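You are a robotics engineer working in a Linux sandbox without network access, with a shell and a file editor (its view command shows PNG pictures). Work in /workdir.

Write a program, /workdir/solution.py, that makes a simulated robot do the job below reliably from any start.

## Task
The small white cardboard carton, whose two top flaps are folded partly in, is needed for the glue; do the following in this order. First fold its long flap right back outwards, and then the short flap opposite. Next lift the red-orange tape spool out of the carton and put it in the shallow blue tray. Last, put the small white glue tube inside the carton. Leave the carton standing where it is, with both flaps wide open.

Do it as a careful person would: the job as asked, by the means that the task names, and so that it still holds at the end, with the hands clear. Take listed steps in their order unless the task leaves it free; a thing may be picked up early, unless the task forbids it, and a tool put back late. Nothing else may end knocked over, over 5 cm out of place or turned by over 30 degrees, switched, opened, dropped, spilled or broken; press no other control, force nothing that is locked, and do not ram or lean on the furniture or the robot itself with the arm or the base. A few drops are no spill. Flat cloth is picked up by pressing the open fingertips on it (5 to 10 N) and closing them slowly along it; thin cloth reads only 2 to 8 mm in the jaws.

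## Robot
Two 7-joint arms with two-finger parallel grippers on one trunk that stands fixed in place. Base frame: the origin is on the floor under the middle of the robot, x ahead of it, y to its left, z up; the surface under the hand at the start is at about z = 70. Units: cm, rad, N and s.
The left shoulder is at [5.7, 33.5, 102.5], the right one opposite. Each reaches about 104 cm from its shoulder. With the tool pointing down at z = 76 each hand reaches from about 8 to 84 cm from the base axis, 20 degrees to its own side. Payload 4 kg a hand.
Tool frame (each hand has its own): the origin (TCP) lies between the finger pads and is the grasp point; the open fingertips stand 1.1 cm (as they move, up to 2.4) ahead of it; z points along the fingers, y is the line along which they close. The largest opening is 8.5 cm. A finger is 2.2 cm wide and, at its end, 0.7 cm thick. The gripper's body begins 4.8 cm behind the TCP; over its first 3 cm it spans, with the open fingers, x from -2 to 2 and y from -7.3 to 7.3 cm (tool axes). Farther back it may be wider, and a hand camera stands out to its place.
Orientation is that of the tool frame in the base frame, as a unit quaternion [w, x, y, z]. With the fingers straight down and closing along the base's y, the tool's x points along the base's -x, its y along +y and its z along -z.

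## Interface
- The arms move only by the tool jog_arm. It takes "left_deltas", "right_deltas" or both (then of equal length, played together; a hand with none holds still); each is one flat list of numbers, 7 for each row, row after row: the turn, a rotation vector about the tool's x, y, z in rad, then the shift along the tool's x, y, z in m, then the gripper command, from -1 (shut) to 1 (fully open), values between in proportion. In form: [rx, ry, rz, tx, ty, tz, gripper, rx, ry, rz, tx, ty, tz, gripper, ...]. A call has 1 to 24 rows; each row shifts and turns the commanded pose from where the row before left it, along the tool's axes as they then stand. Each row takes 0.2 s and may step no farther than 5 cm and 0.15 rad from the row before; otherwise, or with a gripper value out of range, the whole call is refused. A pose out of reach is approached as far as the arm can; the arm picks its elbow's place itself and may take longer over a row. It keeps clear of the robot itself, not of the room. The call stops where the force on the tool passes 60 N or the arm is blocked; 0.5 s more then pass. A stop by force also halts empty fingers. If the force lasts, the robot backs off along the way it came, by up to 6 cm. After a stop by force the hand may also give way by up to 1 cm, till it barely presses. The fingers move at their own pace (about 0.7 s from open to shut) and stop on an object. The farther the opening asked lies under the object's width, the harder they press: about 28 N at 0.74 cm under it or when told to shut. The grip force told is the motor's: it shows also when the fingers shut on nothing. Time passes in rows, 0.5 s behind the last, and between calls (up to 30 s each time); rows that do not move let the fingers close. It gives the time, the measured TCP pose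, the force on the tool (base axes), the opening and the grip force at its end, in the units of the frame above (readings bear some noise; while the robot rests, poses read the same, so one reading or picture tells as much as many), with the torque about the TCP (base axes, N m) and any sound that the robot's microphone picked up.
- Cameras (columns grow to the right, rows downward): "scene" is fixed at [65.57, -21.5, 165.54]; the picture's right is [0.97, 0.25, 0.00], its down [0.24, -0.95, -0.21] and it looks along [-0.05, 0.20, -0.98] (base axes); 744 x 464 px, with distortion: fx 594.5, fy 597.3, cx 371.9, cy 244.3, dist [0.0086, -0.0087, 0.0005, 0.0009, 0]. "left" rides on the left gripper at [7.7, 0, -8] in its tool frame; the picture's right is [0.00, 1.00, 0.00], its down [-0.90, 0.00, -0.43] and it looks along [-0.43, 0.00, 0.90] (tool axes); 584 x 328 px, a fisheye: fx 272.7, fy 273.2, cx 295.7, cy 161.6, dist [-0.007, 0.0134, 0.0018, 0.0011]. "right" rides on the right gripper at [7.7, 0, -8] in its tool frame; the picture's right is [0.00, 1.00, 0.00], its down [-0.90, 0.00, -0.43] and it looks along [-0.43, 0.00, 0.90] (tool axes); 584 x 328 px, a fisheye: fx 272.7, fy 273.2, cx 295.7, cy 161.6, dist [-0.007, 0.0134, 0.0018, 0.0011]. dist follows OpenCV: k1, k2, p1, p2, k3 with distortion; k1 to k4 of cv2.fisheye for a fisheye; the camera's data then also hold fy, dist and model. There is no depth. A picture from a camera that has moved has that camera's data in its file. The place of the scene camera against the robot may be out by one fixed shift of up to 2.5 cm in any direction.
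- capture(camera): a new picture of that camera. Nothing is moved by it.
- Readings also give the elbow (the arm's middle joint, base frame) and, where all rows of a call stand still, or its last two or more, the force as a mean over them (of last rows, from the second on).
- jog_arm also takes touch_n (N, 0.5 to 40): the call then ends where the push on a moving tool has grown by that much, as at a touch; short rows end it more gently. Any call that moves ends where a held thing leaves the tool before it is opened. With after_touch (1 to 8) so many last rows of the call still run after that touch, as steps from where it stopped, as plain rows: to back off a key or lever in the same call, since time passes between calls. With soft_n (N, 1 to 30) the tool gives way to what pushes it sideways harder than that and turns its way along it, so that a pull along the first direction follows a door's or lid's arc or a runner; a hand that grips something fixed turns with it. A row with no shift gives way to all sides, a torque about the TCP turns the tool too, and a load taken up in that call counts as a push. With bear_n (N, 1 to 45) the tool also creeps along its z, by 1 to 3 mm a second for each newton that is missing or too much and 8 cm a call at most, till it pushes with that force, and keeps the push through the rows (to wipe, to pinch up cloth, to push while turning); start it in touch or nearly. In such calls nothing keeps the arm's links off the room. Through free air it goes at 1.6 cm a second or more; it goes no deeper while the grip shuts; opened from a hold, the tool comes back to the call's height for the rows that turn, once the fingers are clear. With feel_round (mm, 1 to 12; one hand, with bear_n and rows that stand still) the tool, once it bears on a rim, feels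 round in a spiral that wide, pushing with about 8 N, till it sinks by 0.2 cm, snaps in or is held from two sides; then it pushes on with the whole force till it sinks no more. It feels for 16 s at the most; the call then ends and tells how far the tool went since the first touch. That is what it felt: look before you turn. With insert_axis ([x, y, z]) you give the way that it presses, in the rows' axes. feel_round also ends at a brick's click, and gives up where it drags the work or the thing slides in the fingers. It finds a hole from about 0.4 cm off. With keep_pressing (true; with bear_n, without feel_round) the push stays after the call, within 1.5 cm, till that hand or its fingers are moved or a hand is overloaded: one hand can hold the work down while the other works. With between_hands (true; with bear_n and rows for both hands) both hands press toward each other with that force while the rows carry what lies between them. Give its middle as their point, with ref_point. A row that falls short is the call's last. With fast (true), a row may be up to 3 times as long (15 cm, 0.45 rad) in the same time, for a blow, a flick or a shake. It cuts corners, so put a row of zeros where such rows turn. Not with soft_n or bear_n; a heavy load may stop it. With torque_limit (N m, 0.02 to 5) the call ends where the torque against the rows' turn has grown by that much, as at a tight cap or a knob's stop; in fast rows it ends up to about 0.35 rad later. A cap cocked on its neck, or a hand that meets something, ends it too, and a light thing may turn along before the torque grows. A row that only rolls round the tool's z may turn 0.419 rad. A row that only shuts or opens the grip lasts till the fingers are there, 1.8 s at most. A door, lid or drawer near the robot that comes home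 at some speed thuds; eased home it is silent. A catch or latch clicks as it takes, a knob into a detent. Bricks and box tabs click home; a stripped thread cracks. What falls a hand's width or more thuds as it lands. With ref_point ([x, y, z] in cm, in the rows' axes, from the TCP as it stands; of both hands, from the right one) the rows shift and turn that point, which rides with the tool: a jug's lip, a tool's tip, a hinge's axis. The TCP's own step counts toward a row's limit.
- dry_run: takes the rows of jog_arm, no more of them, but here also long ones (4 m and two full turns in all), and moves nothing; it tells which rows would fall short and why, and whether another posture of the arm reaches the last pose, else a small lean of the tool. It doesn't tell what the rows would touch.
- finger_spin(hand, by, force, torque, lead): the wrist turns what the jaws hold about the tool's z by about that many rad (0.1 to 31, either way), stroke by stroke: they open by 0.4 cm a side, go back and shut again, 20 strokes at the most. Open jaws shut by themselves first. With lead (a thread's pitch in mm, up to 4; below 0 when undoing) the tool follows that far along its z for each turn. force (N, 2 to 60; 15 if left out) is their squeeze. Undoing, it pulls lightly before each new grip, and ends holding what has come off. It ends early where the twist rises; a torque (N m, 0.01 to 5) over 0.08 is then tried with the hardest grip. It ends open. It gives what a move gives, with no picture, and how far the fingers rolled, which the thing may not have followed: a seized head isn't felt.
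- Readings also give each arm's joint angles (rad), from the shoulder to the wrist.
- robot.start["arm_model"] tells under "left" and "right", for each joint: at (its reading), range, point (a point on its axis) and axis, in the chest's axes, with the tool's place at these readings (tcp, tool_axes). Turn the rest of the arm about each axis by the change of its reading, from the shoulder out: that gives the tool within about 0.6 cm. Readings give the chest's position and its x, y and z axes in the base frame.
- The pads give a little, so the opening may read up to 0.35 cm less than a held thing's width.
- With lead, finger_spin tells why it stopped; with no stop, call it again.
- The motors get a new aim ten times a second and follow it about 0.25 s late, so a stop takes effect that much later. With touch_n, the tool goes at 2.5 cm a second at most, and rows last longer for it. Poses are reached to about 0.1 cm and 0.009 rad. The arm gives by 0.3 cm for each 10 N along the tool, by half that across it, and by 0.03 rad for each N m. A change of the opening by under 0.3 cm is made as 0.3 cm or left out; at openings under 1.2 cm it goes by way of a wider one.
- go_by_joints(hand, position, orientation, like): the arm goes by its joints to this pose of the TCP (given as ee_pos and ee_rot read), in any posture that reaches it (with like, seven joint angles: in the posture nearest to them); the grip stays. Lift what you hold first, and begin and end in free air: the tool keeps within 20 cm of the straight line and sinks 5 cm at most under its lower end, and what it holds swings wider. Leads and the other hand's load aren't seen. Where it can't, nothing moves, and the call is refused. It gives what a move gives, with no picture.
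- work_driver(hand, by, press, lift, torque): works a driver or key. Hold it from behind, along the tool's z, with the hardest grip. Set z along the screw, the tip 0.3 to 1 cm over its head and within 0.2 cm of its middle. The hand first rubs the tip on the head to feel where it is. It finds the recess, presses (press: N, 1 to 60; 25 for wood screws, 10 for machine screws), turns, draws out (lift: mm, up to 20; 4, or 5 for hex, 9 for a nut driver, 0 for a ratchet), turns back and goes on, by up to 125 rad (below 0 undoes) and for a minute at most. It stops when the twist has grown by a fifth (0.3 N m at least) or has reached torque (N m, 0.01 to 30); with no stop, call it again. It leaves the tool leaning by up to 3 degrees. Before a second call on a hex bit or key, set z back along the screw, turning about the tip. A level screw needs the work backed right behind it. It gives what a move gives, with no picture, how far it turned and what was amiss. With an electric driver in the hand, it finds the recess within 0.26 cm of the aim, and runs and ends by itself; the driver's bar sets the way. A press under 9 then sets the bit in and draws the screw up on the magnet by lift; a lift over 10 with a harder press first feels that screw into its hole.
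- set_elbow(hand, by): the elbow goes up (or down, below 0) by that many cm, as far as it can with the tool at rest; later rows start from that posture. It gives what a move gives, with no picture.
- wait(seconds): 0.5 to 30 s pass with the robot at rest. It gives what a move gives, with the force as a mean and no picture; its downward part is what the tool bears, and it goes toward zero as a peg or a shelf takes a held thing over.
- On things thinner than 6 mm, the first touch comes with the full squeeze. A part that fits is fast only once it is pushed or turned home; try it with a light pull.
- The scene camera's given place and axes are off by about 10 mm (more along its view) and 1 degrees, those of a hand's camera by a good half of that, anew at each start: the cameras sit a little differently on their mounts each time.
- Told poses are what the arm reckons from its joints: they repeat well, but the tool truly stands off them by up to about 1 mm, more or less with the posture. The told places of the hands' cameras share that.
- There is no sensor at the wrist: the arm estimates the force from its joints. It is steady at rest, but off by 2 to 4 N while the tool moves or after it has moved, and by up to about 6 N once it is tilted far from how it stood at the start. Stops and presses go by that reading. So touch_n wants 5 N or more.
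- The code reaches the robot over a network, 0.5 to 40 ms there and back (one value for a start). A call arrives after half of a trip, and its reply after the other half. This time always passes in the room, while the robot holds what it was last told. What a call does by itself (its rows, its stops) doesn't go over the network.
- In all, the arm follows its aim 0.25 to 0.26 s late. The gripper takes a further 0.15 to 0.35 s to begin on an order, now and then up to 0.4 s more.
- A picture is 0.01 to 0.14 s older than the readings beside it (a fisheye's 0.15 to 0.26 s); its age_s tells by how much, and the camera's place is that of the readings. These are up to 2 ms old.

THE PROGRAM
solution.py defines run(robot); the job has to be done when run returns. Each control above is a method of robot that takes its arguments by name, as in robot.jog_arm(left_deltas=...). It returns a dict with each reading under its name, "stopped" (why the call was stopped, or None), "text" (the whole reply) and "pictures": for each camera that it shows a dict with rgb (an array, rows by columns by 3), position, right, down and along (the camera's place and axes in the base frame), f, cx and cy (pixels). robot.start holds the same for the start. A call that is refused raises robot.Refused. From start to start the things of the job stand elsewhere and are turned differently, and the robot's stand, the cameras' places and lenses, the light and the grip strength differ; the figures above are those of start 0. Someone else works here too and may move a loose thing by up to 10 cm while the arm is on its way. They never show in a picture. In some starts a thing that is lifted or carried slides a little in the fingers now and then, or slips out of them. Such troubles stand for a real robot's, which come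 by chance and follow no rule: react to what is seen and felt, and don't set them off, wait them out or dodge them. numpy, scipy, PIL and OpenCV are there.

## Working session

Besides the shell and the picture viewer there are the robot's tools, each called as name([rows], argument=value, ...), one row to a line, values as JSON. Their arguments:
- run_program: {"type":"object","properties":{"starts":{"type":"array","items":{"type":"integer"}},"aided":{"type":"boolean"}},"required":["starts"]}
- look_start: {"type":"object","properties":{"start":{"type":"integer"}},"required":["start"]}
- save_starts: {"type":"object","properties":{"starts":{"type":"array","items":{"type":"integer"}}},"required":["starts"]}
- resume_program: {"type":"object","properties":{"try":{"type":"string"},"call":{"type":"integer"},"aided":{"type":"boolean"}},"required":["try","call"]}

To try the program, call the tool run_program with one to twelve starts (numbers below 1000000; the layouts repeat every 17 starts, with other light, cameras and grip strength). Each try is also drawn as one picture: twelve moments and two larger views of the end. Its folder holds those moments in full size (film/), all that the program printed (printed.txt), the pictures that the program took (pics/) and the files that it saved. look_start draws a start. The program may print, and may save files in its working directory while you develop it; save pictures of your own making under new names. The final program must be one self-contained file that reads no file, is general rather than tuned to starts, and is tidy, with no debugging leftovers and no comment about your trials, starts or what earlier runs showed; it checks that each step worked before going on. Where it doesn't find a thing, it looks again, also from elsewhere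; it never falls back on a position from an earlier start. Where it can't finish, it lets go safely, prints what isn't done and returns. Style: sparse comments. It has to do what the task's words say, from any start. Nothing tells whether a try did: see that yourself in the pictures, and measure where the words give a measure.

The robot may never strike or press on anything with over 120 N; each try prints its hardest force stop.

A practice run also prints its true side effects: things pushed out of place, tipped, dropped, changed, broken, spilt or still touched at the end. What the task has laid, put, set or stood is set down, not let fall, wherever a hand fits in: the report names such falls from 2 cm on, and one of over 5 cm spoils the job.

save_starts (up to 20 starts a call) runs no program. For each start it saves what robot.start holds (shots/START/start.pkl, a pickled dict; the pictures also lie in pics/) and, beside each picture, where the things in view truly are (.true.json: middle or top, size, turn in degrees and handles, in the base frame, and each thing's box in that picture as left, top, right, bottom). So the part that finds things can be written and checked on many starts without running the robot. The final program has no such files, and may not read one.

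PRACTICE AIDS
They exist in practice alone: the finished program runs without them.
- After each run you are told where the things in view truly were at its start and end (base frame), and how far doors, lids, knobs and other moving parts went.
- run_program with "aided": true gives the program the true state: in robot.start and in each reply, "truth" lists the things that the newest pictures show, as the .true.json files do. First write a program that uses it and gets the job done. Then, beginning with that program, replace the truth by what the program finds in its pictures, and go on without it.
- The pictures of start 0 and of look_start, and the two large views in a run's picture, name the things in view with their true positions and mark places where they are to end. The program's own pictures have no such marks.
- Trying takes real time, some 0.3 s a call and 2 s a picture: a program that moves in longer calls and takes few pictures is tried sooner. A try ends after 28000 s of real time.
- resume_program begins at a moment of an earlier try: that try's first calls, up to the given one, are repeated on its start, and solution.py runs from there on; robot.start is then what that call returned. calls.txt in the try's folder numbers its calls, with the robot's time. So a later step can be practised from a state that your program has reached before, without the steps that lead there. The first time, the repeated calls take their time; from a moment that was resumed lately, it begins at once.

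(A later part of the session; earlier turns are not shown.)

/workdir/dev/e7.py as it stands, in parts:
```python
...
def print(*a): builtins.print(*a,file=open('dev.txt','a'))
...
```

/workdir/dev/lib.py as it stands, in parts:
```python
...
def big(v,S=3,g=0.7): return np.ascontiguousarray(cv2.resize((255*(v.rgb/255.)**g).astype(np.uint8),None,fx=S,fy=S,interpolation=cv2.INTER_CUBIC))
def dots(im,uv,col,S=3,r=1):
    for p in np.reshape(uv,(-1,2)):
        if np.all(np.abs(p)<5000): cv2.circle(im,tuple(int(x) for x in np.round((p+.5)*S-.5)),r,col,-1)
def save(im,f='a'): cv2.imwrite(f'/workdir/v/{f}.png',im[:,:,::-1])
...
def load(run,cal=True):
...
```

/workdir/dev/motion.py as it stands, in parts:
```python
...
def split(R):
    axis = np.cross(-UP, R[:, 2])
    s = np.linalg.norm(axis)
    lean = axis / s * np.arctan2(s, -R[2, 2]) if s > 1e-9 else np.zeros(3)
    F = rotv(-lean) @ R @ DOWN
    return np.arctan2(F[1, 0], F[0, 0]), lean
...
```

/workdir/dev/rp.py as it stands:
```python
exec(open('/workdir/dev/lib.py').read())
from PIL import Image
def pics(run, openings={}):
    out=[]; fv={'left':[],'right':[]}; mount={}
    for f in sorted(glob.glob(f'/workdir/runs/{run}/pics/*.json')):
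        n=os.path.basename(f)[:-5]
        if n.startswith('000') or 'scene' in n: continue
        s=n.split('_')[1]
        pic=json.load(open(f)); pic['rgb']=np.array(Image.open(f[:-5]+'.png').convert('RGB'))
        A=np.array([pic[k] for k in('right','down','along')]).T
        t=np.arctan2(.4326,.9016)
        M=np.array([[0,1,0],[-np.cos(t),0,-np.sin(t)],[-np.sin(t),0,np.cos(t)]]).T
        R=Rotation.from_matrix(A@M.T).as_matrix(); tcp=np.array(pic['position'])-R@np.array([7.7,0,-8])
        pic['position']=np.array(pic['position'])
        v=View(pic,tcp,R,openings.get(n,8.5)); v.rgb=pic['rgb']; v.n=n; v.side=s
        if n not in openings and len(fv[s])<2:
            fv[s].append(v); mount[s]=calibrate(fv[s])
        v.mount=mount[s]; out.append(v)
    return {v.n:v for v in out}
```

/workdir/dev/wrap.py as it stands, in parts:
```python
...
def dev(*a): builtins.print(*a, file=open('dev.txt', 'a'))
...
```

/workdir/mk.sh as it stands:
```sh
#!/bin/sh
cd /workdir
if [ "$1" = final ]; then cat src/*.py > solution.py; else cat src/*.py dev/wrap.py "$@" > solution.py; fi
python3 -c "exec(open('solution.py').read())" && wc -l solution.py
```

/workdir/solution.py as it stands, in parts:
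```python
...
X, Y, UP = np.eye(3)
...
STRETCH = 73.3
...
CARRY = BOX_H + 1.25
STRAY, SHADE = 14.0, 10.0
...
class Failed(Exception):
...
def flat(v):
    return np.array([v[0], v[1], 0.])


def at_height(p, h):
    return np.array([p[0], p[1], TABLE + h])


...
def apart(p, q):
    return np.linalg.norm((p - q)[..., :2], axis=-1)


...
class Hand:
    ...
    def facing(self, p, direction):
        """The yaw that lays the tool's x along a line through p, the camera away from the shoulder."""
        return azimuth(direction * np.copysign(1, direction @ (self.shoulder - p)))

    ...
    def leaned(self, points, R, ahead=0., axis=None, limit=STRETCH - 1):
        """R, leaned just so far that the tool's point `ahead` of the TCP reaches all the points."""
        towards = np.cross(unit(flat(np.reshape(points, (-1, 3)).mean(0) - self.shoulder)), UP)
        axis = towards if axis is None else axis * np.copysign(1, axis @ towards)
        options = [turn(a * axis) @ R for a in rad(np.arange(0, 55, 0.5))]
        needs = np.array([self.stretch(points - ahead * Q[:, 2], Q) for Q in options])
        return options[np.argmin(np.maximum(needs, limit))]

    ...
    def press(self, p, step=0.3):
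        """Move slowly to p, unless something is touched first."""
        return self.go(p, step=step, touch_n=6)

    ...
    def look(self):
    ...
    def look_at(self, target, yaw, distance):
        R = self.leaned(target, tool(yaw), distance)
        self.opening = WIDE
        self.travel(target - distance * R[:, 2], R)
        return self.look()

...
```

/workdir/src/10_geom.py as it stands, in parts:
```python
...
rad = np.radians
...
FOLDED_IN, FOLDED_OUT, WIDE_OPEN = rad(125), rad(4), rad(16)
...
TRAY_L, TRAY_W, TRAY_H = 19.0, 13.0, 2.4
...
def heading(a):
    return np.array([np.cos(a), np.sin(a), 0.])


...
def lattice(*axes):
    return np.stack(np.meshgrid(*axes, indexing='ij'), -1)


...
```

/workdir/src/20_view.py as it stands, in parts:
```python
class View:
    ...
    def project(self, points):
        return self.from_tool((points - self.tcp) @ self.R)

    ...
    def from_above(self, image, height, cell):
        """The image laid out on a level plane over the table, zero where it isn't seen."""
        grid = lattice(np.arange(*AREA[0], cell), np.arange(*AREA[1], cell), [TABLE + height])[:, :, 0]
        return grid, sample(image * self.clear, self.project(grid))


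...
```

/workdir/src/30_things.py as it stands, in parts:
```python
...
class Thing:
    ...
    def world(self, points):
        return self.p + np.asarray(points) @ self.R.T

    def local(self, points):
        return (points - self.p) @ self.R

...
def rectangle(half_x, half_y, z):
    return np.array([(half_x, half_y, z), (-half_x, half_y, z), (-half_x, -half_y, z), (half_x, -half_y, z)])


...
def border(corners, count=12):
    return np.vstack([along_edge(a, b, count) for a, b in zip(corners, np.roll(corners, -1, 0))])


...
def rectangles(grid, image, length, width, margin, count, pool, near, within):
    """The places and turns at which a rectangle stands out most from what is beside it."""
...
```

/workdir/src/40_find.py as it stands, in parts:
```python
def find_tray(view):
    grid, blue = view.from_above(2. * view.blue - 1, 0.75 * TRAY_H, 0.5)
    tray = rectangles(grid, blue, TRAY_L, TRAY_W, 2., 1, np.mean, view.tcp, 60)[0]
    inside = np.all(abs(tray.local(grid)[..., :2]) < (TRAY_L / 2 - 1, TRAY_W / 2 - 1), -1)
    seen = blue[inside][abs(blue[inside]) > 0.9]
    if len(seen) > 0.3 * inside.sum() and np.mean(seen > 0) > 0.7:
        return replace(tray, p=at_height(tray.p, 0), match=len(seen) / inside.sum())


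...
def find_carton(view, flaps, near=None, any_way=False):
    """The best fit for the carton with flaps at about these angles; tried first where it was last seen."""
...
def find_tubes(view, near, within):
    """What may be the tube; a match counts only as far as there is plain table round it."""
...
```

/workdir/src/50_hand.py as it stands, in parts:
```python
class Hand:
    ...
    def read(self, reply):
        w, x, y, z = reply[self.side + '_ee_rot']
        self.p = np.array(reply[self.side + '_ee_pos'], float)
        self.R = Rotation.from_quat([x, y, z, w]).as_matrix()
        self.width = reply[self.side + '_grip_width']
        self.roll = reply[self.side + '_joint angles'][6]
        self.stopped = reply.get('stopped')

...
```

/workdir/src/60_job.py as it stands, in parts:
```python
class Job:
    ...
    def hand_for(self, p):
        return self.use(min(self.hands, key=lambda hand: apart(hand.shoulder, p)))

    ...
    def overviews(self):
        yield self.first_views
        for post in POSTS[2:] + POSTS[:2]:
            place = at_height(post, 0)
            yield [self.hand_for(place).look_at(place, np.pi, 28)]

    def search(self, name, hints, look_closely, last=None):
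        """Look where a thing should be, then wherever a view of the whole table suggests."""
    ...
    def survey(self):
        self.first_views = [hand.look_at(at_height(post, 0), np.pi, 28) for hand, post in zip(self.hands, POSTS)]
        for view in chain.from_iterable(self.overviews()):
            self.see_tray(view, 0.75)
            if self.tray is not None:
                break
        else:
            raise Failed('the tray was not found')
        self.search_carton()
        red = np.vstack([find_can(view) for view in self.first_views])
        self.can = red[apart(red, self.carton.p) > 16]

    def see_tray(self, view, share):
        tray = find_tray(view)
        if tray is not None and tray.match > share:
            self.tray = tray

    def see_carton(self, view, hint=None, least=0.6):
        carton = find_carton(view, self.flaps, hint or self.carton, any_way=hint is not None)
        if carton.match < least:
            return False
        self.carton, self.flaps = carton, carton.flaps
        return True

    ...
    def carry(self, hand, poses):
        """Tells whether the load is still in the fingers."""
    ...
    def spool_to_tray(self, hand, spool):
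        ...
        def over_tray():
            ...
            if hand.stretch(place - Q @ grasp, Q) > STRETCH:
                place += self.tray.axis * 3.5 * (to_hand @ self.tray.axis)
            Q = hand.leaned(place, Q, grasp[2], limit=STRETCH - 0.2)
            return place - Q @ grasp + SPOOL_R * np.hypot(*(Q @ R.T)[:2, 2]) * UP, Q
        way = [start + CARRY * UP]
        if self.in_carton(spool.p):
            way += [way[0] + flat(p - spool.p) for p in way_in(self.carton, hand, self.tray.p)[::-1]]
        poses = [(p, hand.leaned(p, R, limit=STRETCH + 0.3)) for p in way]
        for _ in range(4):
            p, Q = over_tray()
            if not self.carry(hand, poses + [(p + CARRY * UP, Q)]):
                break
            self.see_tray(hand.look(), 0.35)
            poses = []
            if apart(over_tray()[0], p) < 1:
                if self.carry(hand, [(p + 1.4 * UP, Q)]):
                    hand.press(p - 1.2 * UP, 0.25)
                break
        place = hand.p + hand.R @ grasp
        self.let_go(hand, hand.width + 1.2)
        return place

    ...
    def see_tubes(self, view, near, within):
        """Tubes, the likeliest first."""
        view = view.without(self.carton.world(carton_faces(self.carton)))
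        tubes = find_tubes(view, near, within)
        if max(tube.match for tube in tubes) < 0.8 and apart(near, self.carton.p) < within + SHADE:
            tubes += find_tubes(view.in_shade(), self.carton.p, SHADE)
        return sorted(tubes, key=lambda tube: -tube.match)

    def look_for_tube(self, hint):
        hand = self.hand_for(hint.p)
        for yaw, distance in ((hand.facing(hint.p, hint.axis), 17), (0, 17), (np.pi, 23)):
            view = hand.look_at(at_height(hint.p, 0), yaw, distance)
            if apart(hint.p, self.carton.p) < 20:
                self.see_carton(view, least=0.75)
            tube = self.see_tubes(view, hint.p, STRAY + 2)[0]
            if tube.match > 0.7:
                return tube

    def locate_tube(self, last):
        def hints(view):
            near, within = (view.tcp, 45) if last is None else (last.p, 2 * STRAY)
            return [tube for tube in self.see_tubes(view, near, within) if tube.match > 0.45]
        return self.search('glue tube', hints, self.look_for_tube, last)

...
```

```bash
cd /workdir && python3 - <<'E'
exec(open('/workdir/dev/rp.py').read())
P=pics('035_start167',{'058_right':4.2,'020_right':0,'031_right':0,'105_left':1.2})
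v=P['058_right']
v.held=np.array([0,0,2.0])+lattice([-2.4, 2.4], [-2.3, 2.3], [-2, 1.7]).reshape(-1, 3)
grid, blue = v.from_above(2. * v.blue - 1, 0.75 * TRAY_H, 0.5)
tray = rectangles(grid, blue, TRAY_L, TRAY_W, 2., 1, np.mean, v.tcp, 60)[0]
inside = np.all(abs(tray.local(grid)[..., :2]) < (TRAY_L / 2 - 1, TRAY_W / 2 - 1), -1)
seen = blue[inside][abs(blue[inside]) > 0.9]
print(tray.p,np.degrees(tray.yaw),tray.match,len(seen)/inside.sum(),np.mean(seen>0))
im=big(v,2); im[cv2.resize(v.clear,None,fx=2,fy=2)<.5]//=3
dots(im,v.project(tray.world(border(rectangle(TRAY_L/2,TRAY_W/2,1.8),30)[:,:3])),(255,255,0),2,2)
save(im)
P=pics('035_start169',{'057_right':4.2,'020_right':0,'032_right':0})
for n,v in P.items():
    if n in('005_left','010_right') or 60<int(n[:3])<132:
        far=n in('005_left','010_right')
        ts=sorted(find_tubes(v,v.tcp,45 if far else 20),key=lambda t:-t.match)
        print(n,v.tcp.round(0),[(t.p[:2].round(0).tolist(),round(float(t.match),2)) for t in ts])
E
```

```text
[ 59.5 -42.5  71.8] 135.0 0.74791896 0.13043478260869565 1.0
005_left [72. 22. 98.] [([72.0, -7.0], 0.86), ([55.0, 36.0], 0.52), ([74.0, 41.0], 0.27), ([79.0, 42.0], 0.07)]
010_right [ 72. -22.  98.] [([91.0, -56.0], 0.78), ([88.0, -48.0], 0.7), ([62.0, -65.0], 0.54), ([88.0, -60.0], 0.19)]
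068_right [ 53. -38.  86.] [([38.0, -27.0], 0.46), ([47.0, -30.0], 0.31), ([51.0, -35.0], 0.29), ([41.0, -49.0], 0.09)]
076_right [ 85. -55.  86.] [([86.0, -47.0], 0.5), ([81.0, -68.0], 0.21), ([87.0, -55.0], 0.1), ([83.0, -65.0], 0.06)]
083_right [ 85. -55.  86.] [([85.0, -47.0], 0.27), ([93.0, -67.0], 0.21), ([88.0, -63.0], 0.04), ([88.0, -55.0], 0.04)]
089_right [ 83. -54.  92.] [([86.0, -47.0], 0.64), ([87.0, -57.0], 0.15), ([81.0, -69.0], 0.11), ([83.0, -63.0], 0.07)]
094_right [ 84. -47.  87.] [([88.0, -49.0], 0.52), ([89.0, -57.0], 0.44), ([87.0, -57.0], 0.14), ([82.0, -65.0], 0.1)]
101_right [ 83. -47.  87.] [([87.0, -49.0], 0.23), ([89.0, -57.0], 0.15), ([86.0, -65.0], 0.12), ([89.0, -52.0], 0.09)]
108_right [ 82. -47.  92.] [([86.0, -46.0], 0.62), ([89.0, -57.0], 0.49), ([87.0, -58.0], 0.15), ([84.0, -65.0], 0.15)]
111_right [ 62. -64.  87.] [([67.0, -62.0], 0.4), ([60.0, -63.0], 0.34), ([44.0, -62.0], 0.31), ([44.0, -66.0], 0.23)]
115_right [ 61. -64.  87.] [([58.0, -69.0], 0.45), ([53.0, -46.0], 0.42), ([53.0, -46.0], 0.42), ([71.0, -69.0], 0.05)]
121_right [ 62. -64.  93.] [([59.0, -65.0], 0.63), ([57.0, -69.0], 0.6), ([64.0, -67.0], 0.36), ([44.0, -68.0], 0.04)]
126_left [55. 36. 87.] [([55.0, 37.0], 1.0)]
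129_left [55. 37. 80.] [([55.0, 37.0], 0.97)]
```

View /workdir/v/a.png

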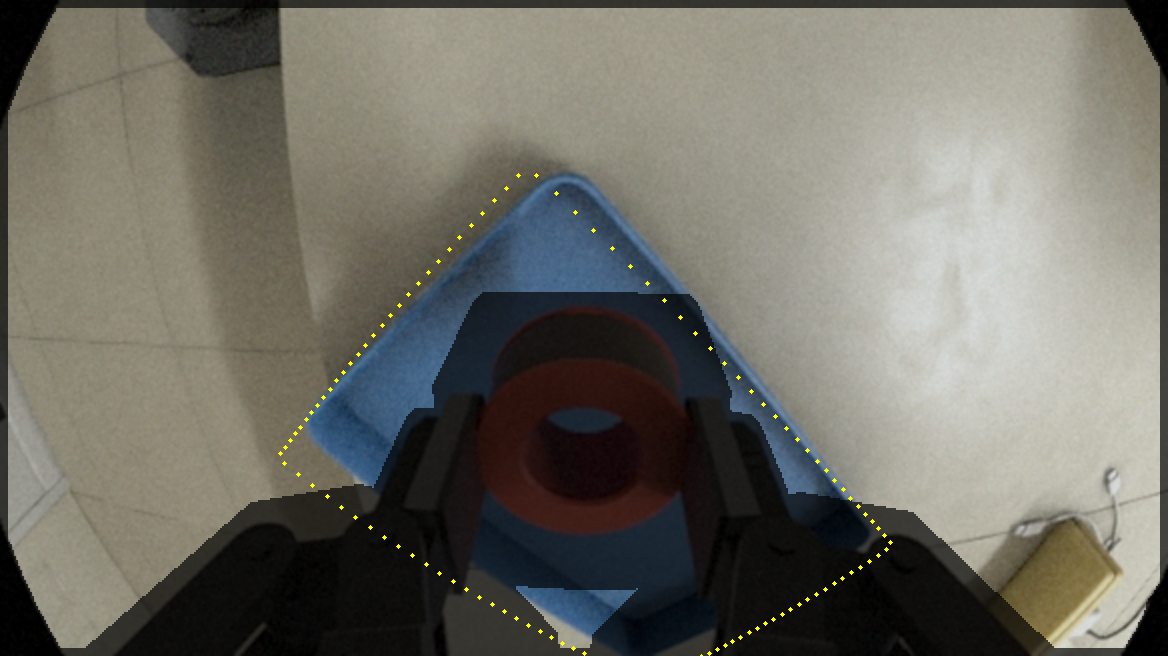

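```bash
cd /workdir && python3 - <<'E'
import glob,re,numpy as np
sh=[];none=[]
for f in sorted(glob.glob('runs/0[23]*/dev.txt')):
    L=open(f).read().split('\n')
    for i,l in enumerate(L):
        if l.startswith('LOOK') and 'spool_to_tray' in l and 'find_tray' in L[i+1]:
            m=re.search(r' m ([\d.]+)',L[i+1])
            (sh.append(float(m.group(1))) if m else none.append(f.split('/')[1]))
print(len(sh),np.percentile(sh,[0,5,25,50,75,100]),'none',len(none),none)
rows=[]
for f in sorted(glob.glob('runs/0[23]*/dev.txt')):
    L=open(f).read().split('\n')
    for i,l in enumerate(L):
        if l.startswith('LOOK') and ('look_for_tube' in l or 'pick_tube' in l):
            z=float(l.split('[')[-1].strip(']').split()[-1])
            best=None
            for k in range(1,5):
                if i+k<len(L) and L[i+k].startswith('LOOK'): break
                if i+k<len(L) and 'find_tubes' in L[i+k]:
                    s=L[i+k].split('find_tubes')[1].split('|')[0]
                    p=[float(x) for x in s.split('[')[1].split(']')[0].split()]; m=float(s.split(' m ')[1].split()[0])
                    if best is None or m>best[0]: best=(m,p)
            if best: rows.append((f.split('/')[1],int(l.split()[1]),'pick' if 'pick_tube' in l else 'look',round(z-70),*best))
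for kind in('look','pick'):
    m=np.array([r[4] for r in rows if r[2]==kind]); print(kind,len(m),np.histogram(m,[0,.3,.45,.55,.6,.65,.7,.75,.8,.85,.9,1.01])[0])
for r in rows:
    if (r[2]=='look' and .55<r[4]<.87) or (r[2]=='pick' and r[4]<.8): print(r[0],r[1],r[2],r[3],r[4],np.round(r[5][:2]))
E
```

```text
75 [0.41  0.427 0.505 0.54  0.61  0.67 ] none 1 ['030_start150']
look 301 [45 44 34 12 31  9  2  5  7 16 96]
pick 102 [ 0  0  2  0  0  0  0  3 13 15 69]
023_start37 9 look 17 0.85 [73. 27.]
026_start37 10 look 17 0.86 [67. 22.]
026_start37 11 pick 10 0.76 [67. 22.]
027_start122 10 look 17 0.77 [73. 27.]
027_start126 10 look 17 0.86 [66.  6.]
027_start126 19 look 23 0.57 [66.  6.]
027_start126 23 look 17 0.67 [ 62. -59.]
027_start126 25 look 23 0.62 [ 62. -54.]
027_start126 28 look 16 0.63 [ 97. -46.]
027_start126 30 look 22 0.61 [ 92. -38.]
027_start126 33 look 22 0.63 [ 92. -38.]
027_start126 35 look 17 0.6 [39. 26.]
027_start126 49 look 23 0.59 [ 64. -55.]
027_start126 52 look 17 0.6 [ 62. -67.]
027_start126 54 look 23 0.59 [ 63. -56.]
030_start140 13 pick 10 0.75 [67. 42.]
030_start142 11 look 17 0.75 [59. 12.]
030_start145 25 look 17 0.58 [ 90. -55.]
030_start145 27 look 22 0.67 [ 90. -56.]
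030_start145 28 look 17 0.6 [ 57. -66.]
030_start145 30 look 23 0.61 [ 59. -66.]
030_start145 38 look 22 0.66 [ 90. -56.]
030_start145 46 look 23 0.62 [ 59. -65.]
030_start145 49 look 23 0.63 [ 59. -65.]
030_start145 53 look 17 0.58 [ 38. -24.]
030_start145 62 look 23 0.6 [72. 42.]
030_start145 69 look 23 0.61 [ 59. -65.]
030_start145 70 look 17 0.64 [ 89. -54.]
030_start145 72 look 22 0.61 [ 90. -56.]
030_start145 77 look 22 0.65 [ 90. -56.]
030_start145 80 look 23 0.73 [ 59. -65.]
030_start145 81 pick 11 0.5 [ 59. -66.]
030_start145 88 look 17 0.61 [ 90. -56.]
030_start145 90 look 22 0.6 [ 88. -49.]
030_start145 93 look 23 0.69 [ 59. -65.]
030_start145 98 look 22 0.6 [ 90. -56.]
030_start145 108 look 17 0.56 [ 58. -64.]
030_start145 109 look 23 0.61 [ 59. -65.]
030_start145 112 look 23 0.68 [ 59. -65.]
030_start145 121 look 17 0.57 [74. -6.]
030_start145 124 look 17 0.6 [ 91. -61.]
030_start145 126 look 22 0.64 [ 90. -55.]
030_start145 129 look 17 0.63 [ 89. -54.]
030_start145 131 look 22 0.63 [ 86. -46.]
030_start145 132 look 17 0.63 [ 59. -66.]
030_start145 134 look 23 0.6 [ 57. -69.]
032_start3 10 look 17 0.76 [73. 27.]
032_start3 11 pick 10 0.78 [73. 27.]
033_start11 12 look 17 0.63 [62. -2.]
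033_start11 13 look 17 0.75 [61. -2.]
033_start11 14 look 17 0.62 [62. -2.]
033_start11 15 look 17 0.65 [61. -2.]
033_start11 16 look 23 0.72 [62. -2.]
033_start11 18 look 17 0.8 [61.  4.]
033_start11 19 look 17 0.77 [61.  4.]
033_start11 21 look 17 0.57 [64. -8.]
033_start11 22 look 17 0.69 [65. -8.]
033_start11 23 look 23 0.63 [64. -8.]
033_start30 17 look 17 0.56 [73.  2.]
033_start30 19 look 17 0.6 [73.  2.]
033_start30 20 look 17 0.83 [73.  2.]
033_start30 21 look 17 0.82 [72.  2.]
033_start6 18 look 17 0.64 [67. -6.]
033_start9 17 look 17 0.85 [61. -8.]
033_start9 24 look 17 0.67 [63. -2.]
033_start9 25 look 17 0.84 [63. -2.]
033_start9 26 look 17 0.63 [63. -2.]
033_start9 28 look 17 0.84 [62. -2.]
034_start156 10 look 17 0.84 [73. 27.]
034_start157 16 look 17 0.62 [68.  8.]
034_start157 18 look 17 0.57 [68.  8.]
034_start157 19 look 17 0.82 [68.  8.]
034_start157 20 pick 11 0.49 [68.  9.]
```

```bash
cd /workdir && cp -r src dev/src_bak2 && cp solution.py dev/solution_035.py && python3 - <<'E'
import re
def sub(f,a,b):
    s=open(f).read(); assert s.count(a)==1,(f,a,s.count(a)); open(f,'w').write(s.replace(a,b))
sub('src/40_find.py',"""    if len(seen) > 0.3 * inside.sum() and np.mean(seen > 0) > 0.7:
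""","""    if apart(tray.p, view.tcp) < 42 and len(seen) > 0.3 * inside.sum() and np.mean(seen > 0) > 0.7:
""")
J='src/60_job.py'
sub(J,"""        for view in chain.from_iterable(self.overviews()):
            self.see_tray(view, 0.75)
            if self.tray is not None:
                break
        else:
            raise Failed('the tray was not found')
""","""        if not any(self.see_tray(view, 0.75) for view in chain.from_iterable(self.overviews())):
            raise Failed('the tray was not found')
""")
sub(J,"""        if tray is not None and tray.match > share:
            self.tray = tray
""","""        if tray is None or tray.match < share:
            return False
        self.tray = tray
        return True
""")
sub(J,"""        for _ in range(4):
            p, Q = over_tray()
            if not self.carry(hand, poses + [(p + CARRY * UP, Q)]):
                break
            self.see_tray(hand.look(), 0.35)
            poses = []
            if apart(over_tray()[0], p) < 1:
                if self.carry(hand, [(p + 1.4 * UP, Q)]):
                    hand.press(p - 1.2 * UP, 0.25)
                break
""","""        for slack in (1.5, 1.5, 2.5, np.inf):
            p, Q = over_tray()
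            above, behind = p + CARRY * UP, p + CARRY * UP - 9 * flat(Q[:, 0])
            if not self.carry(hand, poses + [(above, Q)]):
                break
            poses = []
            if not self.see_tray(hand.look(), 0.35):
                if not self.carry(hand, [(behind, hand.leaned(behind, Q, limit=STRETCH))]):
                    break
                self.see_tray(hand.look(), 0.35)
                poses = [(above, Q)]
            if apart(over_tray()[0], p) < slack:
                if self.carry(hand, poses + [(p + 1.4 * UP, Q)]):
                    hand.press(p - 1.2 * UP, 0.25)
                break
""")
sub(J,"""        hand = self.hand_for(hint.p)
        for yaw, distance in ((hand.facing(hint.p, hint.axis), 17), (0, 17), (np.pi, 23)):
            view = hand.look_at(at_height(hint.p, 0), yaw, distance)
            if apart(hint.p, self.carton.p) < 20:
                self.see_carton(view, least=0.75)
""","""        hand, by_carton = self.hand_for(hint.p), apart(hint.p, self.carton.p) < 20
        for yaw, distance in ((hand.facing(hint.p, hint.axis), 17), (0, 17), (np.pi, 23 if by_carton else 17)):
            view = hand.look_at(at_height(hint.p, 0), yaw, distance)
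            if by_carton:
                self.see_carton(view, least=0.75)
""")
sub(J,"""            near, within = (view.tcp, 45) if last is None else (last.p, 2 * STRAY)
            return [tube for tube in self.see_tubes(view, near, within) if tube.match > 0.45]
""","""            near = view.tcp if last is None else last.p
            return [tube for tube in self.see_tubes(view, near, 2 * STRAY) if tube.match > 0.45]
""")
E
cat dev/ev_hint.py; grep -h -c "spool_to_tray" runs/0[23]*/dev.txt | sort | uniq -c
```

```text
exec(open('/workdir/dev/lib.py').read())
import sys
for run in sys.argv[1:]:
    C=load(run)
    c=find_carton(C[2],np.array([FOLDED_IN]*2),any_way=True)
    j=Job.__new__(Job); j.carton=replace(c,flaps=rad([2.,2.]))
    ts=sorted([t for v in C[:2] for t in j.see_tubes(v,v.tcp,45)],key=lambda t:-t.match)[:3]
    print(run,'%.2f'%c.match,' | '.join('%s %.2f'%(t.p[:2].round(1),t.match) for t in ts),flush=True)
      8 0
     38 2
     20 3
      2 4
```

```bash
cd /workdir && sed -i 's/for slack in (1.5, 1.5, 2.5, np.inf):/for slack in (1, 1, 2, np.inf):/' src/60_job.py && cat > dev/ev_hint2.py <<'E'
exec(open('/workdir/dev/lib.py').read())
import sys
for run in sys.argv[1:]:
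    C=load(run)
    if len(C)<3: continue
    c=find_carton(C[2],np.array([FOLDED_IN]*2),any_way=True)
    j=Job.__new__(Job); j.carton=replace(c,flaps=rad([2.,2.]))
    ts=sorted([t for v in C[:2] for t in j.see_tubes(v,v.tcp,28)],key=lambda t:-t.match)[:2]
    tr=[find_tray(v) for v in C[:2]]
    print(run,int(run.split('start')[1])%17,' | '.join('%s %.2f'%(t.p[:2].round(0),t.match) for t in ts),' tray',[None if t is None else '%s %.0f %.2f'%(t.p[:2],np.degrees(t.yaw),t.match) for t in tr],flush=True)
E
(cd runs; ls -d 034_* 030_* ) > /tmp/l.txt; head -12 /tmp/l.txt | xargs python3 dev/ev_hint2.py > /tmp/o1.txt & tail -n +13 /tmp/l.txt | xargs python3 dev/ev_hint2.py > /tmp/o2.txt; wait; sort -k2 -n /tmp/o1.txt /tmp/o2.txt
```

```text
034_start153 0 [67. 31.] 1.00 | [ 46. -19.] 0.52  tray ['[ 72.  -19.5] 15 1.00', '[ 72. -19.] 15 1.00']
034_start154 1 [69. 20.] 0.98 | [84. 12.] 0.61  tray [None, '[ 62.5 -37. ] 112 1.00']
034_start155 2 [57. 21.] 1.00 | [ 47. -19.] 0.54  tray [None, '[ 73.5 -34. ] 112 1.00']
034_start156 3 [73. 27.] 0.98 | [ 47. -19.] 0.50  tray ['[ 70.5 -18.5] 7 1.00', '[ 70.5 -19. ] 7 1.00']
030_start140 4 [58. 41.] 1.00 | [ 46. -15.] 0.53  tray ['[ 58.5 -14. ] 172 1.00', '[ 58.5 -13.5] 172 1.00']
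034_start157 4 [58. 41.] 0.84 | [ 46. -16.] 0.58  tray ['[ 58.5 -14. ] 172 1.00', '[ 58.5 -13.5] 172 1.00']
030_start141 5 [61. 46.] 0.91 | [ 47. -18.] 0.61  tray ['[ 74.5 -19. ] 60 1.00', '[ 74.5 -18.5] 60 1.00']
034_start158 5 [61. 46.] 0.96 | [ 47. -19.] 0.53  tray ['[ 74.5 -19. ] 60 1.00', '[ 74.5 -18.5] 60 1.00']
030_start142 6 [59. 12.] 0.86 | [ 48. -17.] 0.43  tray [None, '[ 63.  -38.5] 15 1.00']
034_start159 6 [59. 12.] 0.84 | [ 46. -18.] 0.55  tray [None, '[ 63.  -38.5] 15 0.95']
030_start143 7 [66.  6.] 0.72 | [66.  6.] 0.60  tray ['[ 66. -12.] 98 1.00', '[ 65.5 -12. ] 98 1.00']
034_start160 7 [66.  6.] 0.90 | [66.  6.] 0.78  tray ['[ 65.5 -12. ] 98 1.00', '[ 65.5 -11.5] 98 1.00']
030_start144 8 [52. 23.] 0.98 | [ 86. -41.] 0.68  tray [None, '[ 69.  -30.5] 150 1.00']
034_start161 8 [52. 23.] 0.96 | [ 86. -41.] 0.39  tray [None, '[ 69. -31.] 150 1.00']
030_start145 9 [50. 26.] 0.91 | [ 86. -46.] 0.70  tray [None, '[ 53. -31.] 128 0.90']
034_start162 9 [50. 26.] 0.99 | [ 86. -46.] 0.64  tray [None, '[ 53.  -30.5] 128 0.96']
030_start146 10 [64.  6.] 0.93 | [63.  7.] 0.64  tray [None, '[ 65.5 -31. ] 135 1.00']
034_start163 10 [63.  6.] 0.96 | [63.  6.] 0.57  tray [None, '[ 66.  -31.5] 135 1.00']
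030_start147 11 [67. 24.] 0.98 | [62.  6.] 0.33  tray [None, '[ 62. -19.] 120 1.00']
030_start148 12 [67.  7.] 0.90 | [ 45. -17.] 0.52  tray [None, '[ 62.  -48.5] 105 0.99']
030_start149 13 [70. 22.] 1.00 | [84. 11.] 0.67  tray ['[ 77.5 -16. ] 98 1.00', '[ 77.5 -15.5] 98 1.00']
030_start150 14 [58. 21.] 0.99 | [ 46. -19.] 0.46  tray [None, '[ 60.  -42.5] 135 0.86']
030_start151 15 [59. 16.] 0.99 | [ 46. -16.] 0.50  tray [None, '[ 60. -36.] 7 0.92']
034_start152 16 [55. 37.] 1.00 | [ 86. -46.] 0.62  tray [None, '[ 53. -38.] 38 0.51']
```

```bash
cd /workdir && cat > dev/trayoff.py <<'E'


_ms = Job.move_spool
def _move(self):
    k = int(abs(self.tray.p[0] * 2 + self.tray.p[1] * 2)) % 3
    off = 10 * heading(rad([90, 55, 125][k]))
    dev('TRAYOFF', self.tray.p, off)
    self.tray = replace(self.tray, p=self.tray.p + off)
    _ms(self)
    raise Failed('harness end')
Job.move_spool = _move
E
./mk.sh dev/trayoff.py
```

```text
1295 solution.py
```

run_program(starts=[1,2,8,12,14,16], aided=true)

```text
start 1: the program ran to its end; ended at 106 s after 63 calls; force stops 0; side effects: none; picture: runs/036_start1/film.png
truly, at the start (base frame, cm): white box lid middle [78.0, 5.7, 76.8], turned to 125.0 degrees (shut 175.0, open 0.0); white box flap middle [78.0, 3.6, 75.9], turned to -125.0 degrees (shut -170.0, open 0.0); orange tape spool middle [78.0, 5.0, 71.4], turned -90.0 degrees; board tray top [62.6, -37.2, 70.2], turned -67.0 degrees; white glue tube middle [68.4, 20.6, 70.5], turned 166.0 degrees; white card box middle [78.0, 5.0, 72.1], turned 0.0 degrees; blue board tray middle [62.6, -37.2, 71.2], turned -67.0 degrees; empty red can middle [86.6, 50.4, 76.8], turned -132.0 degrees
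truly, at the end (base frame, cm): white box lid middle [78.0, 10.7, 74.2], turned to 1.9 degrees (shut 175.0, open 0.0); white box flap middle [78.1, 0.5, 74.2], turned to -0.6 degrees (shut -170.0, open 0.0); orange tape spool middle [61.1, -34.8, 71.5], turned -51.0 degrees; board tray top [62.6, -37.2, 70.2], turned -67.0 degrees; white glue tube middle [68.4, 20.6, 70.5], turned 166.0 degrees; white card box middle [78.0, 5.1, 72.1], turned 0.0 degrees; blue board tray middle [62.6, -37.2, 71.2], turned -67.0 degrees; grey scrap tray middle [61.3, -60.2, 71.2], turned -90.0 degrees; steel alcohol dish middle [73.2, -55.2, 71.6], turned -90.0 degrees
truly, parts that move: white box lid turns from 175 (shut) to 0 (open) degrees: 125 at the start, 1.9 to 125 on the way, 1.9 at the end; white box flap turns from -170 (shut) to 0 (open) degrees: -125 at the start, -125 to -0.6 on the way, -0.6 at the end; foil tape tail turns from 0 (shut) to 100 (open) degrees: -0.2 at the start, -0.2 to -0.2 on the way, -0.2 at the end; foil tape tail turns from 0 (shut) to 100 (open) degrees: 0.2 at the start, 0.2 to 0.2 on the way, 0.2 at the end; curved tweezers arm turns from 0 (shut) to 4 (open) degrees: -0 at the start, -0 to -0 on the way, -0 at the end; foil tape tail turns from 0 (shut) to 100 (open) degrees: -0.2 at the start, -0.2 to -0.2 on the way, -0.2 at the end
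Stopped: harness end. Not done: putting the spool in the tray; putting the glue tube in the carton; checking that both flaps are still wide open.

start 2: the program ran to its end; ended at 137 s after 106 calls; force stops 0; side effects: none; picture: runs/036_start2/film.png
truly, at the start (base frame, cm): white box lid middle [73.0, -4.3, 76.8], turned to 125.0 degrees (shut 175.0, open 0.0); white box flap middle [73.0, -6.4, 75.9], turned to -125.0 degrees (shut -170.0, open 0.0); orange tape spool middle [73.0, -5.0, 71.4], turned -90.0 degrees; board tray top [73.2, -33.8, 70.2], turned 113.0 degrees; white glue tube middle [57.3, 21.2, 70.5], turned -19.0 degrees; white card box middle [73.0, -5.0, 72.1], turned 0.0 degrees; blue board tray middle [73.2, -33.8, 71.2], turned 113.0 degrees; empty red can middle [81.6, 40.4, 76.8], turned -132.0 degrees
truly, at the end (base frame, cm): white box lid middle [73.0, 0.6, 74.2], turned to 2.0 degrees (shut 175.0, open 0.0); white box flap middle [73.2, -9.5, 74.2], turned to -2.6 degrees (shut -170.0, open 0.0); orange tape spool middle [73.0, -34.0, 71.5], turned -89.0 degrees; board tray top [73.2, -33.8, 70.2], turned 113.0 degrees; white glue tube middle [57.3, 21.2, 70.5], turned -19.0 degrees; white card box middle [73.1, -5.0, 72.1], turned 1.0 degrees; grey scrap tray middle [56.3, -70.2, 71.2], turned -90.0 degrees; blue board tray middle [73.2, -33.8, 71.2], turned 113.0 degrees; steel alcohol dish middle [68.2, -65.2, 71.6], turned -90.0 degrees
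truly, parts that move: white box lid turns from 175 (shut) to 0 (open) degrees: 125 at the start, 2 to 125 on the way, 2 at the end; white box flap turns from -170 (shut) to 0 (open) degrees: -125 at the start, -125 to -2.6 on the way, -2.6 at the end; pliers handle turns from 0 (shut) to 38 (open) degrees: 0 at the start, 0 to 0 on the way, 0 at the end; foil tape tail turns from 0 (shut) to 100 (open) degrees: -0.2 at the start, -0.2 to -0.2 on the way, -0.2 at the end; foil tape tail turns from 0 (shut) to 100 (open) degrees: -0.2 at the start, -0.2 to -0.2 on the way, -0.2 at the end; foil tape tail turns from 0 (shut) to 100 (open) degrees: 0.2 at the start, 0.2 to 0.2 on the way, 0.2 at the end; curved tweezers arm turns from 0 (shut) to 4 (open) degrees: -0 at the start, -0 to -0 on the way, -0 at the end
Stopped: harness end. Not done: putting the spool in the tray; putting the glue tube in the carton; checking that both flaps are still wide open.

start 8: the program ran to its end; ended at 106 s after 76 calls; force stops 0; side effects: none; picture: runs/036_start8/film.png
truly, at the start (base frame, cm): white box lid middle [68.0, 0.7, 76.8], turned to 125.0 degrees (shut 175.0, open 0.0); white box flap middle [68.0, -1.4, 75.9], turned to -125.0 degrees (shut -170.0, open 0.0); orange tape spool middle [68.0, 0.0, 71.4], turned -90.0 degrees; board tray top [69.2, -30.8, 70.2], turned 153.0 degrees; white glue tube middle [52.0, 22.7, 70.5], turned -29.0 degrees; white card box middle [68.0, 0.0, 72.1], turned 0.0 degrees; blue board tray middle [69.2, -30.8, 71.2], turned 153.0 degrees; narrow charger lead tip middle [79.3, -44.3, 70.3], turned 179.0 degrees; wide charger lead tip middle [85.9, -41.8, 70.3], turned 135.0 degrees; steel alcohol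 dish middle [63.2, -60.2, 71.6], turned -90.0 degrees; gold phone back cover middle [100.9, -21.8, 96.1], turned -147.0 degrees; stripped phone frame middle [99.0, -11.2, 95.3], turned -106.0 degrees; dark phone frame middle [102.1, -24.2, 95.5], turned -152.0 degrees; foil tape strip middle [98.5, -7.1, 95.2], turned -106.0 degrees
truly, at the end (base frame, cm): white box lid middle [68.0, 5.6, 74.3], turned to 2.1 degrees (shut 175.0, open 0.0); white box flap middle [68.1, -4.6, 74.2], turned to -1.9 degrees (shut -170.0, open 0.0); orange tape spool middle [69.1, -31.2, 71.5], turned -91.0 degrees; board tray top [69.2, -30.8, 70.2], turned 153.0 degrees; white glue tube middle [52.0, 22.7, 70.5], turned -29.0 degrees; white card box middle [68.1, -0.1, 72.1], turned 0.0 degrees; grey scrap tray middle [51.3, -65.2, 71.2], turned -90.0 degrees; steel alcohol dish middle [63.2, -60.2, 71.6], turned -90.0 degrees; blue board tray middle [69.2, -30.8, 71.2], turned 153.0 degrees; empty red can middle [76.6, 45.4, 76.8], turned -132.0 degrees; sponge middle [63.0, -70.8, 71.6]
truly, parts that move: white box lid turns from 175 (shut) to 0 (open) degrees: 125 at the start, 2.1 to 125 on the way, 2.1 at the end; white box flap turns from -170 (shut) to 0 (open) degrees: -125 at the start, -125 to -1.9 on the way, -1.9 at the end; pliers handle turns from 0 (shut) to 38 (open) degrees: 0 at the start, 0 to 0 on the way, 0 at the end; foil tape tail turns from 0 (shut) to 100 (open) degrees: -0.2 at the start, -0.2 to -0.2 on the way, -0.2 at the end; foil tape tail turns from 0 (shut) to 100 (open) degrees: -0.2 at the start, -0.2 to -0.2 on the way, -0.2 at the end; foil tape tail turns from 0 (shut) to 100 (open) degrees: 0.2 at the start, 0.2 to 0.2 on the way, 0.2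 at the end; curved tweezers arm turns from 0 (shut) to 4 (open) degrees: -0 at the start, -0 to -0 on the way, -0 at the end
Stopped: harness end. Not done: putting the spool in the tray; putting the glue tube in the carton; checking that both flaps are still wide open.

start 12: the program ran to its end; ended at 94 s after 61 calls; force stops 0; side effects: none; picture: runs/036_start12/film.png
truly, at the start (base frame, cm): white box lid middle [73.0, -4.3, 76.8], turned to 125.0 degrees (shut 175.0, open 0.0); white box flap middle [73.0, -6.4, 75.9], turned to -125.0 degrees (shut -170.0, open 0.0); orange tape spool middle [73.0, -5.0, 71.4], turned -90.0 degrees; board tray top [61.7, -48.3, 70.2], turned -71.0 degrees; white glue tube middle [67.4, 7.0, 70.5], turned 15.0 degrees; white card box middle [73.0, -5.0, 72.1], turned 0.0 degrees; blue board tray middle [61.7, -48.3, 71.2], turned -71.0 degrees; empty red can middle [81.6, 40.4, 76.8], turned -132.0 degrees
truly, at the end (base frame, cm): white box lid middle [73.0, 0.6, 74.3], turned to 2.2 degrees (shut 175.0, open 0.0); white box flap middle [73.0, -9.6, 74.2], turned to -2.2 degrees (shut -170.0, open 0.0); orange tape spool middle [61.7, -48.6, 71.5], turned -90.0 degrees; board tray top [61.7, -48.3, 70.2], turned -71.0 degrees; white glue tube middle [67.4, 7.0, 70.5], turned 15.0 degrees; white card box middle [73.0, -5.1, 72.1], turned 0.0 degrees; blue board tray middle [61.7, -48.3, 71.2], turned -71.0 degrees; grey scrap tray middle [56.3, -70.2, 71.2], turned -90.0 degrees; steel alcohol dish middle [68.2, -65.2, 71.6], turned -90.0 degrees
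truly, parts that move: white box lid turns from 175 (shut) to 0 (open) degrees: 125 at the start, 2.2 to 125 on the way, 2.2 at the end; white box flap turns from -170 (shut) to 0 (open) degrees: -125 at the start, -125 to -2.2 on the way, -2.2 at the end; pliers handle turns from 0 (shut) to 38 (open) degrees: 0 at the start, 0 to 0 on the way, 0 at the end
Stopped: harness end. Not done: putting the spool in the tray; putting the glue tube in the carton; checking that both flaps are still wide open.

start 14: the program ran to its end; ended at 87 s after 61 calls; force stops 0; side effects: none; picture: runs/036_start14/film.png
truly, at the start (base frame, cm): white box lid middle [73.0, -4.3, 76.8], turned to 125.0 degrees (shut 175.0, open 0.0); white box flap middle [73.0, -6.4, 75.9], turned to -125.0 degrees (shut -170.0, open 0.0); orange tape spool middle [73.0, -5.0, 71.4], turned -90.0 degrees; board tray top [59.9, -42.7, 70.2], turned -48.0 degrees; white glue tube middle [57.9, 20.5, 70.5], turned -38.0 degrees; white card box middle [73.0, -5.0, 72.1], turned 0.0 degrees; blue board tray middle [59.9, -42.7, 71.2], turned -48.0 degrees; empty red can middle [81.6, 40.4, 76.8], turned -132.0 degrees
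truly, at the end (base frame, cm): white box lid middle [73.0, 0.6, 74.4], turned to 4.1 degrees (shut 175.0, open 0.0); white box flap middle [73.0, -9.5, 74.3], turned to -5.5 degrees (shut -170.0, open 0.0); orange tape spool middle [60.0, -43.1, 71.5], turned -90.0 degrees; board tray top [59.9, -42.7, 70.2], turned -48.0 degrees; white glue tube middle [57.9, 20.5, 70.5], turned -38.0 degrees; white card box middle [73.0, -5.0, 72.1], turned 0.0 degrees; blue board tray middle [59.9, -42.7, 71.2], turned -48.0 degrees; grey scrap tray middle [56.3, -70.2, 71.2], turned -90.0 degrees; steel alcohol dish middle [68.2, -65.2, 71.6], turned -90.0 degrees
truly, parts that move: white box lid turns from 175 (shut) to 0 (open) degrees: 125 at the start, 4.1 to 125 on the way, 4.1 at the end; white box flap turns from -170 (shut) to 0 (open) degrees: -125 at the start, -125 to -5.5 on the way, -5.5 at the end; pliers handle turns from 0 (shut) to 38 (open) degrees: 0 at the start, 0 to 0 on the way, 0 at the end; foil tape tail turns from 0 (shut) to 100 (open) degrees: -0.2 at the start, -0.2 to -0.2 on the way, -0.2 at the end; foil tape tail turns from 0 (shut) to 100 (open) degrees: -0.2 at the start, -0.2 to -0.2 on the way, -0.2 at the end; foil tape tail turns from 0 (shut) to 100 (open) degrees: 0.2 at the start, 0.2 to 0.2 on the way, 0.2 at the end; curved tweezers arm turns from 0 (shut) to 4 (open) degrees: -0 at the start, -0 to -0 on the way, -0 at the end
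Stopped: harness end. Not done: putting the spool in the tray; putting the glue tube in the carton; checking that both flaps are still wide open.

start 16: the program ran to its end; ended at 103 s after 68 calls; force stops 0; side effects: none; picture: runs/036_start16/film.png
truly, at the start (base frame, cm): white box lid middle [68.0, -4.3, 76.8], turned to 125.0 degrees (shut 175.0, open 0.0); white box flap middle [68.0, -6.4, 75.9], turned to -125.0 degrees (shut -170.0, open 0.0); orange tape spool middle [68.0, -5.0, 71.4], turned -90.0 degrees; board tray top [52.7, -38.1, 70.2], turned -142.0 degrees; white glue tube middle [54.8, 36.7, 70.5], turned 91.0 degrees; white card box middle [68.0, -5.0, 72.1], turned 0.0 degrees; blue board tray middle [52.7, -38.1, 71.2], turned -142.0 degrees; empty red can middle [76.6, 40.4, 76.8], turned -132.0 degrees
truly, at the end (base frame, cm): white box lid middle [68.1, 0.6, 74.2], turned to 0.2 degrees (shut 175.0, open 0.0); white box flap middle [68.0, -9.6, 74.2], turned to -1.0 degrees (shut -170.0, open 0.0); orange tape spool middle [52.6, -38.5, 71.5], turned -90.0 degrees; board tray top [52.7, -38.1, 70.2], turned -142.0 degrees; white glue tube middle [54.8, 36.7, 70.5], turned 91.0 degrees; white card box middle [68.1, -5.0, 72.1], turned 0.0 degrees; blue board tray middle [52.7, -38.1, 71.2], turned -142.0 degrees; grey scrap tray middle [51.3, -70.2, 71.2], turned -90.0 degrees; empty red can middle [76.6, 40.4, 76.8], turned -132.0 degrees; steel alcohol dish middle [63.2, -65.2, 71.6], turned -90.0 degrees
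truly, parts that move: white box lid turns from 175 (shut) to 0 (open) degrees: 125 at the start, 0.2 to 125 on the way, 0.2 at the end; white box flap turns from -170 (shut) to 0 (open) degrees: -125 at the start, -125 to -1 on the way, -1 at the end; pliers handle turns from 0 (shut) to 38 (open) degrees: 0 at the start, 0 to 0 on the way, 0 at the end
Stopped: harness end. Not done: putting the spool in the tray; putting the glue tube in the carton; checking that both flaps are still wide open.
```

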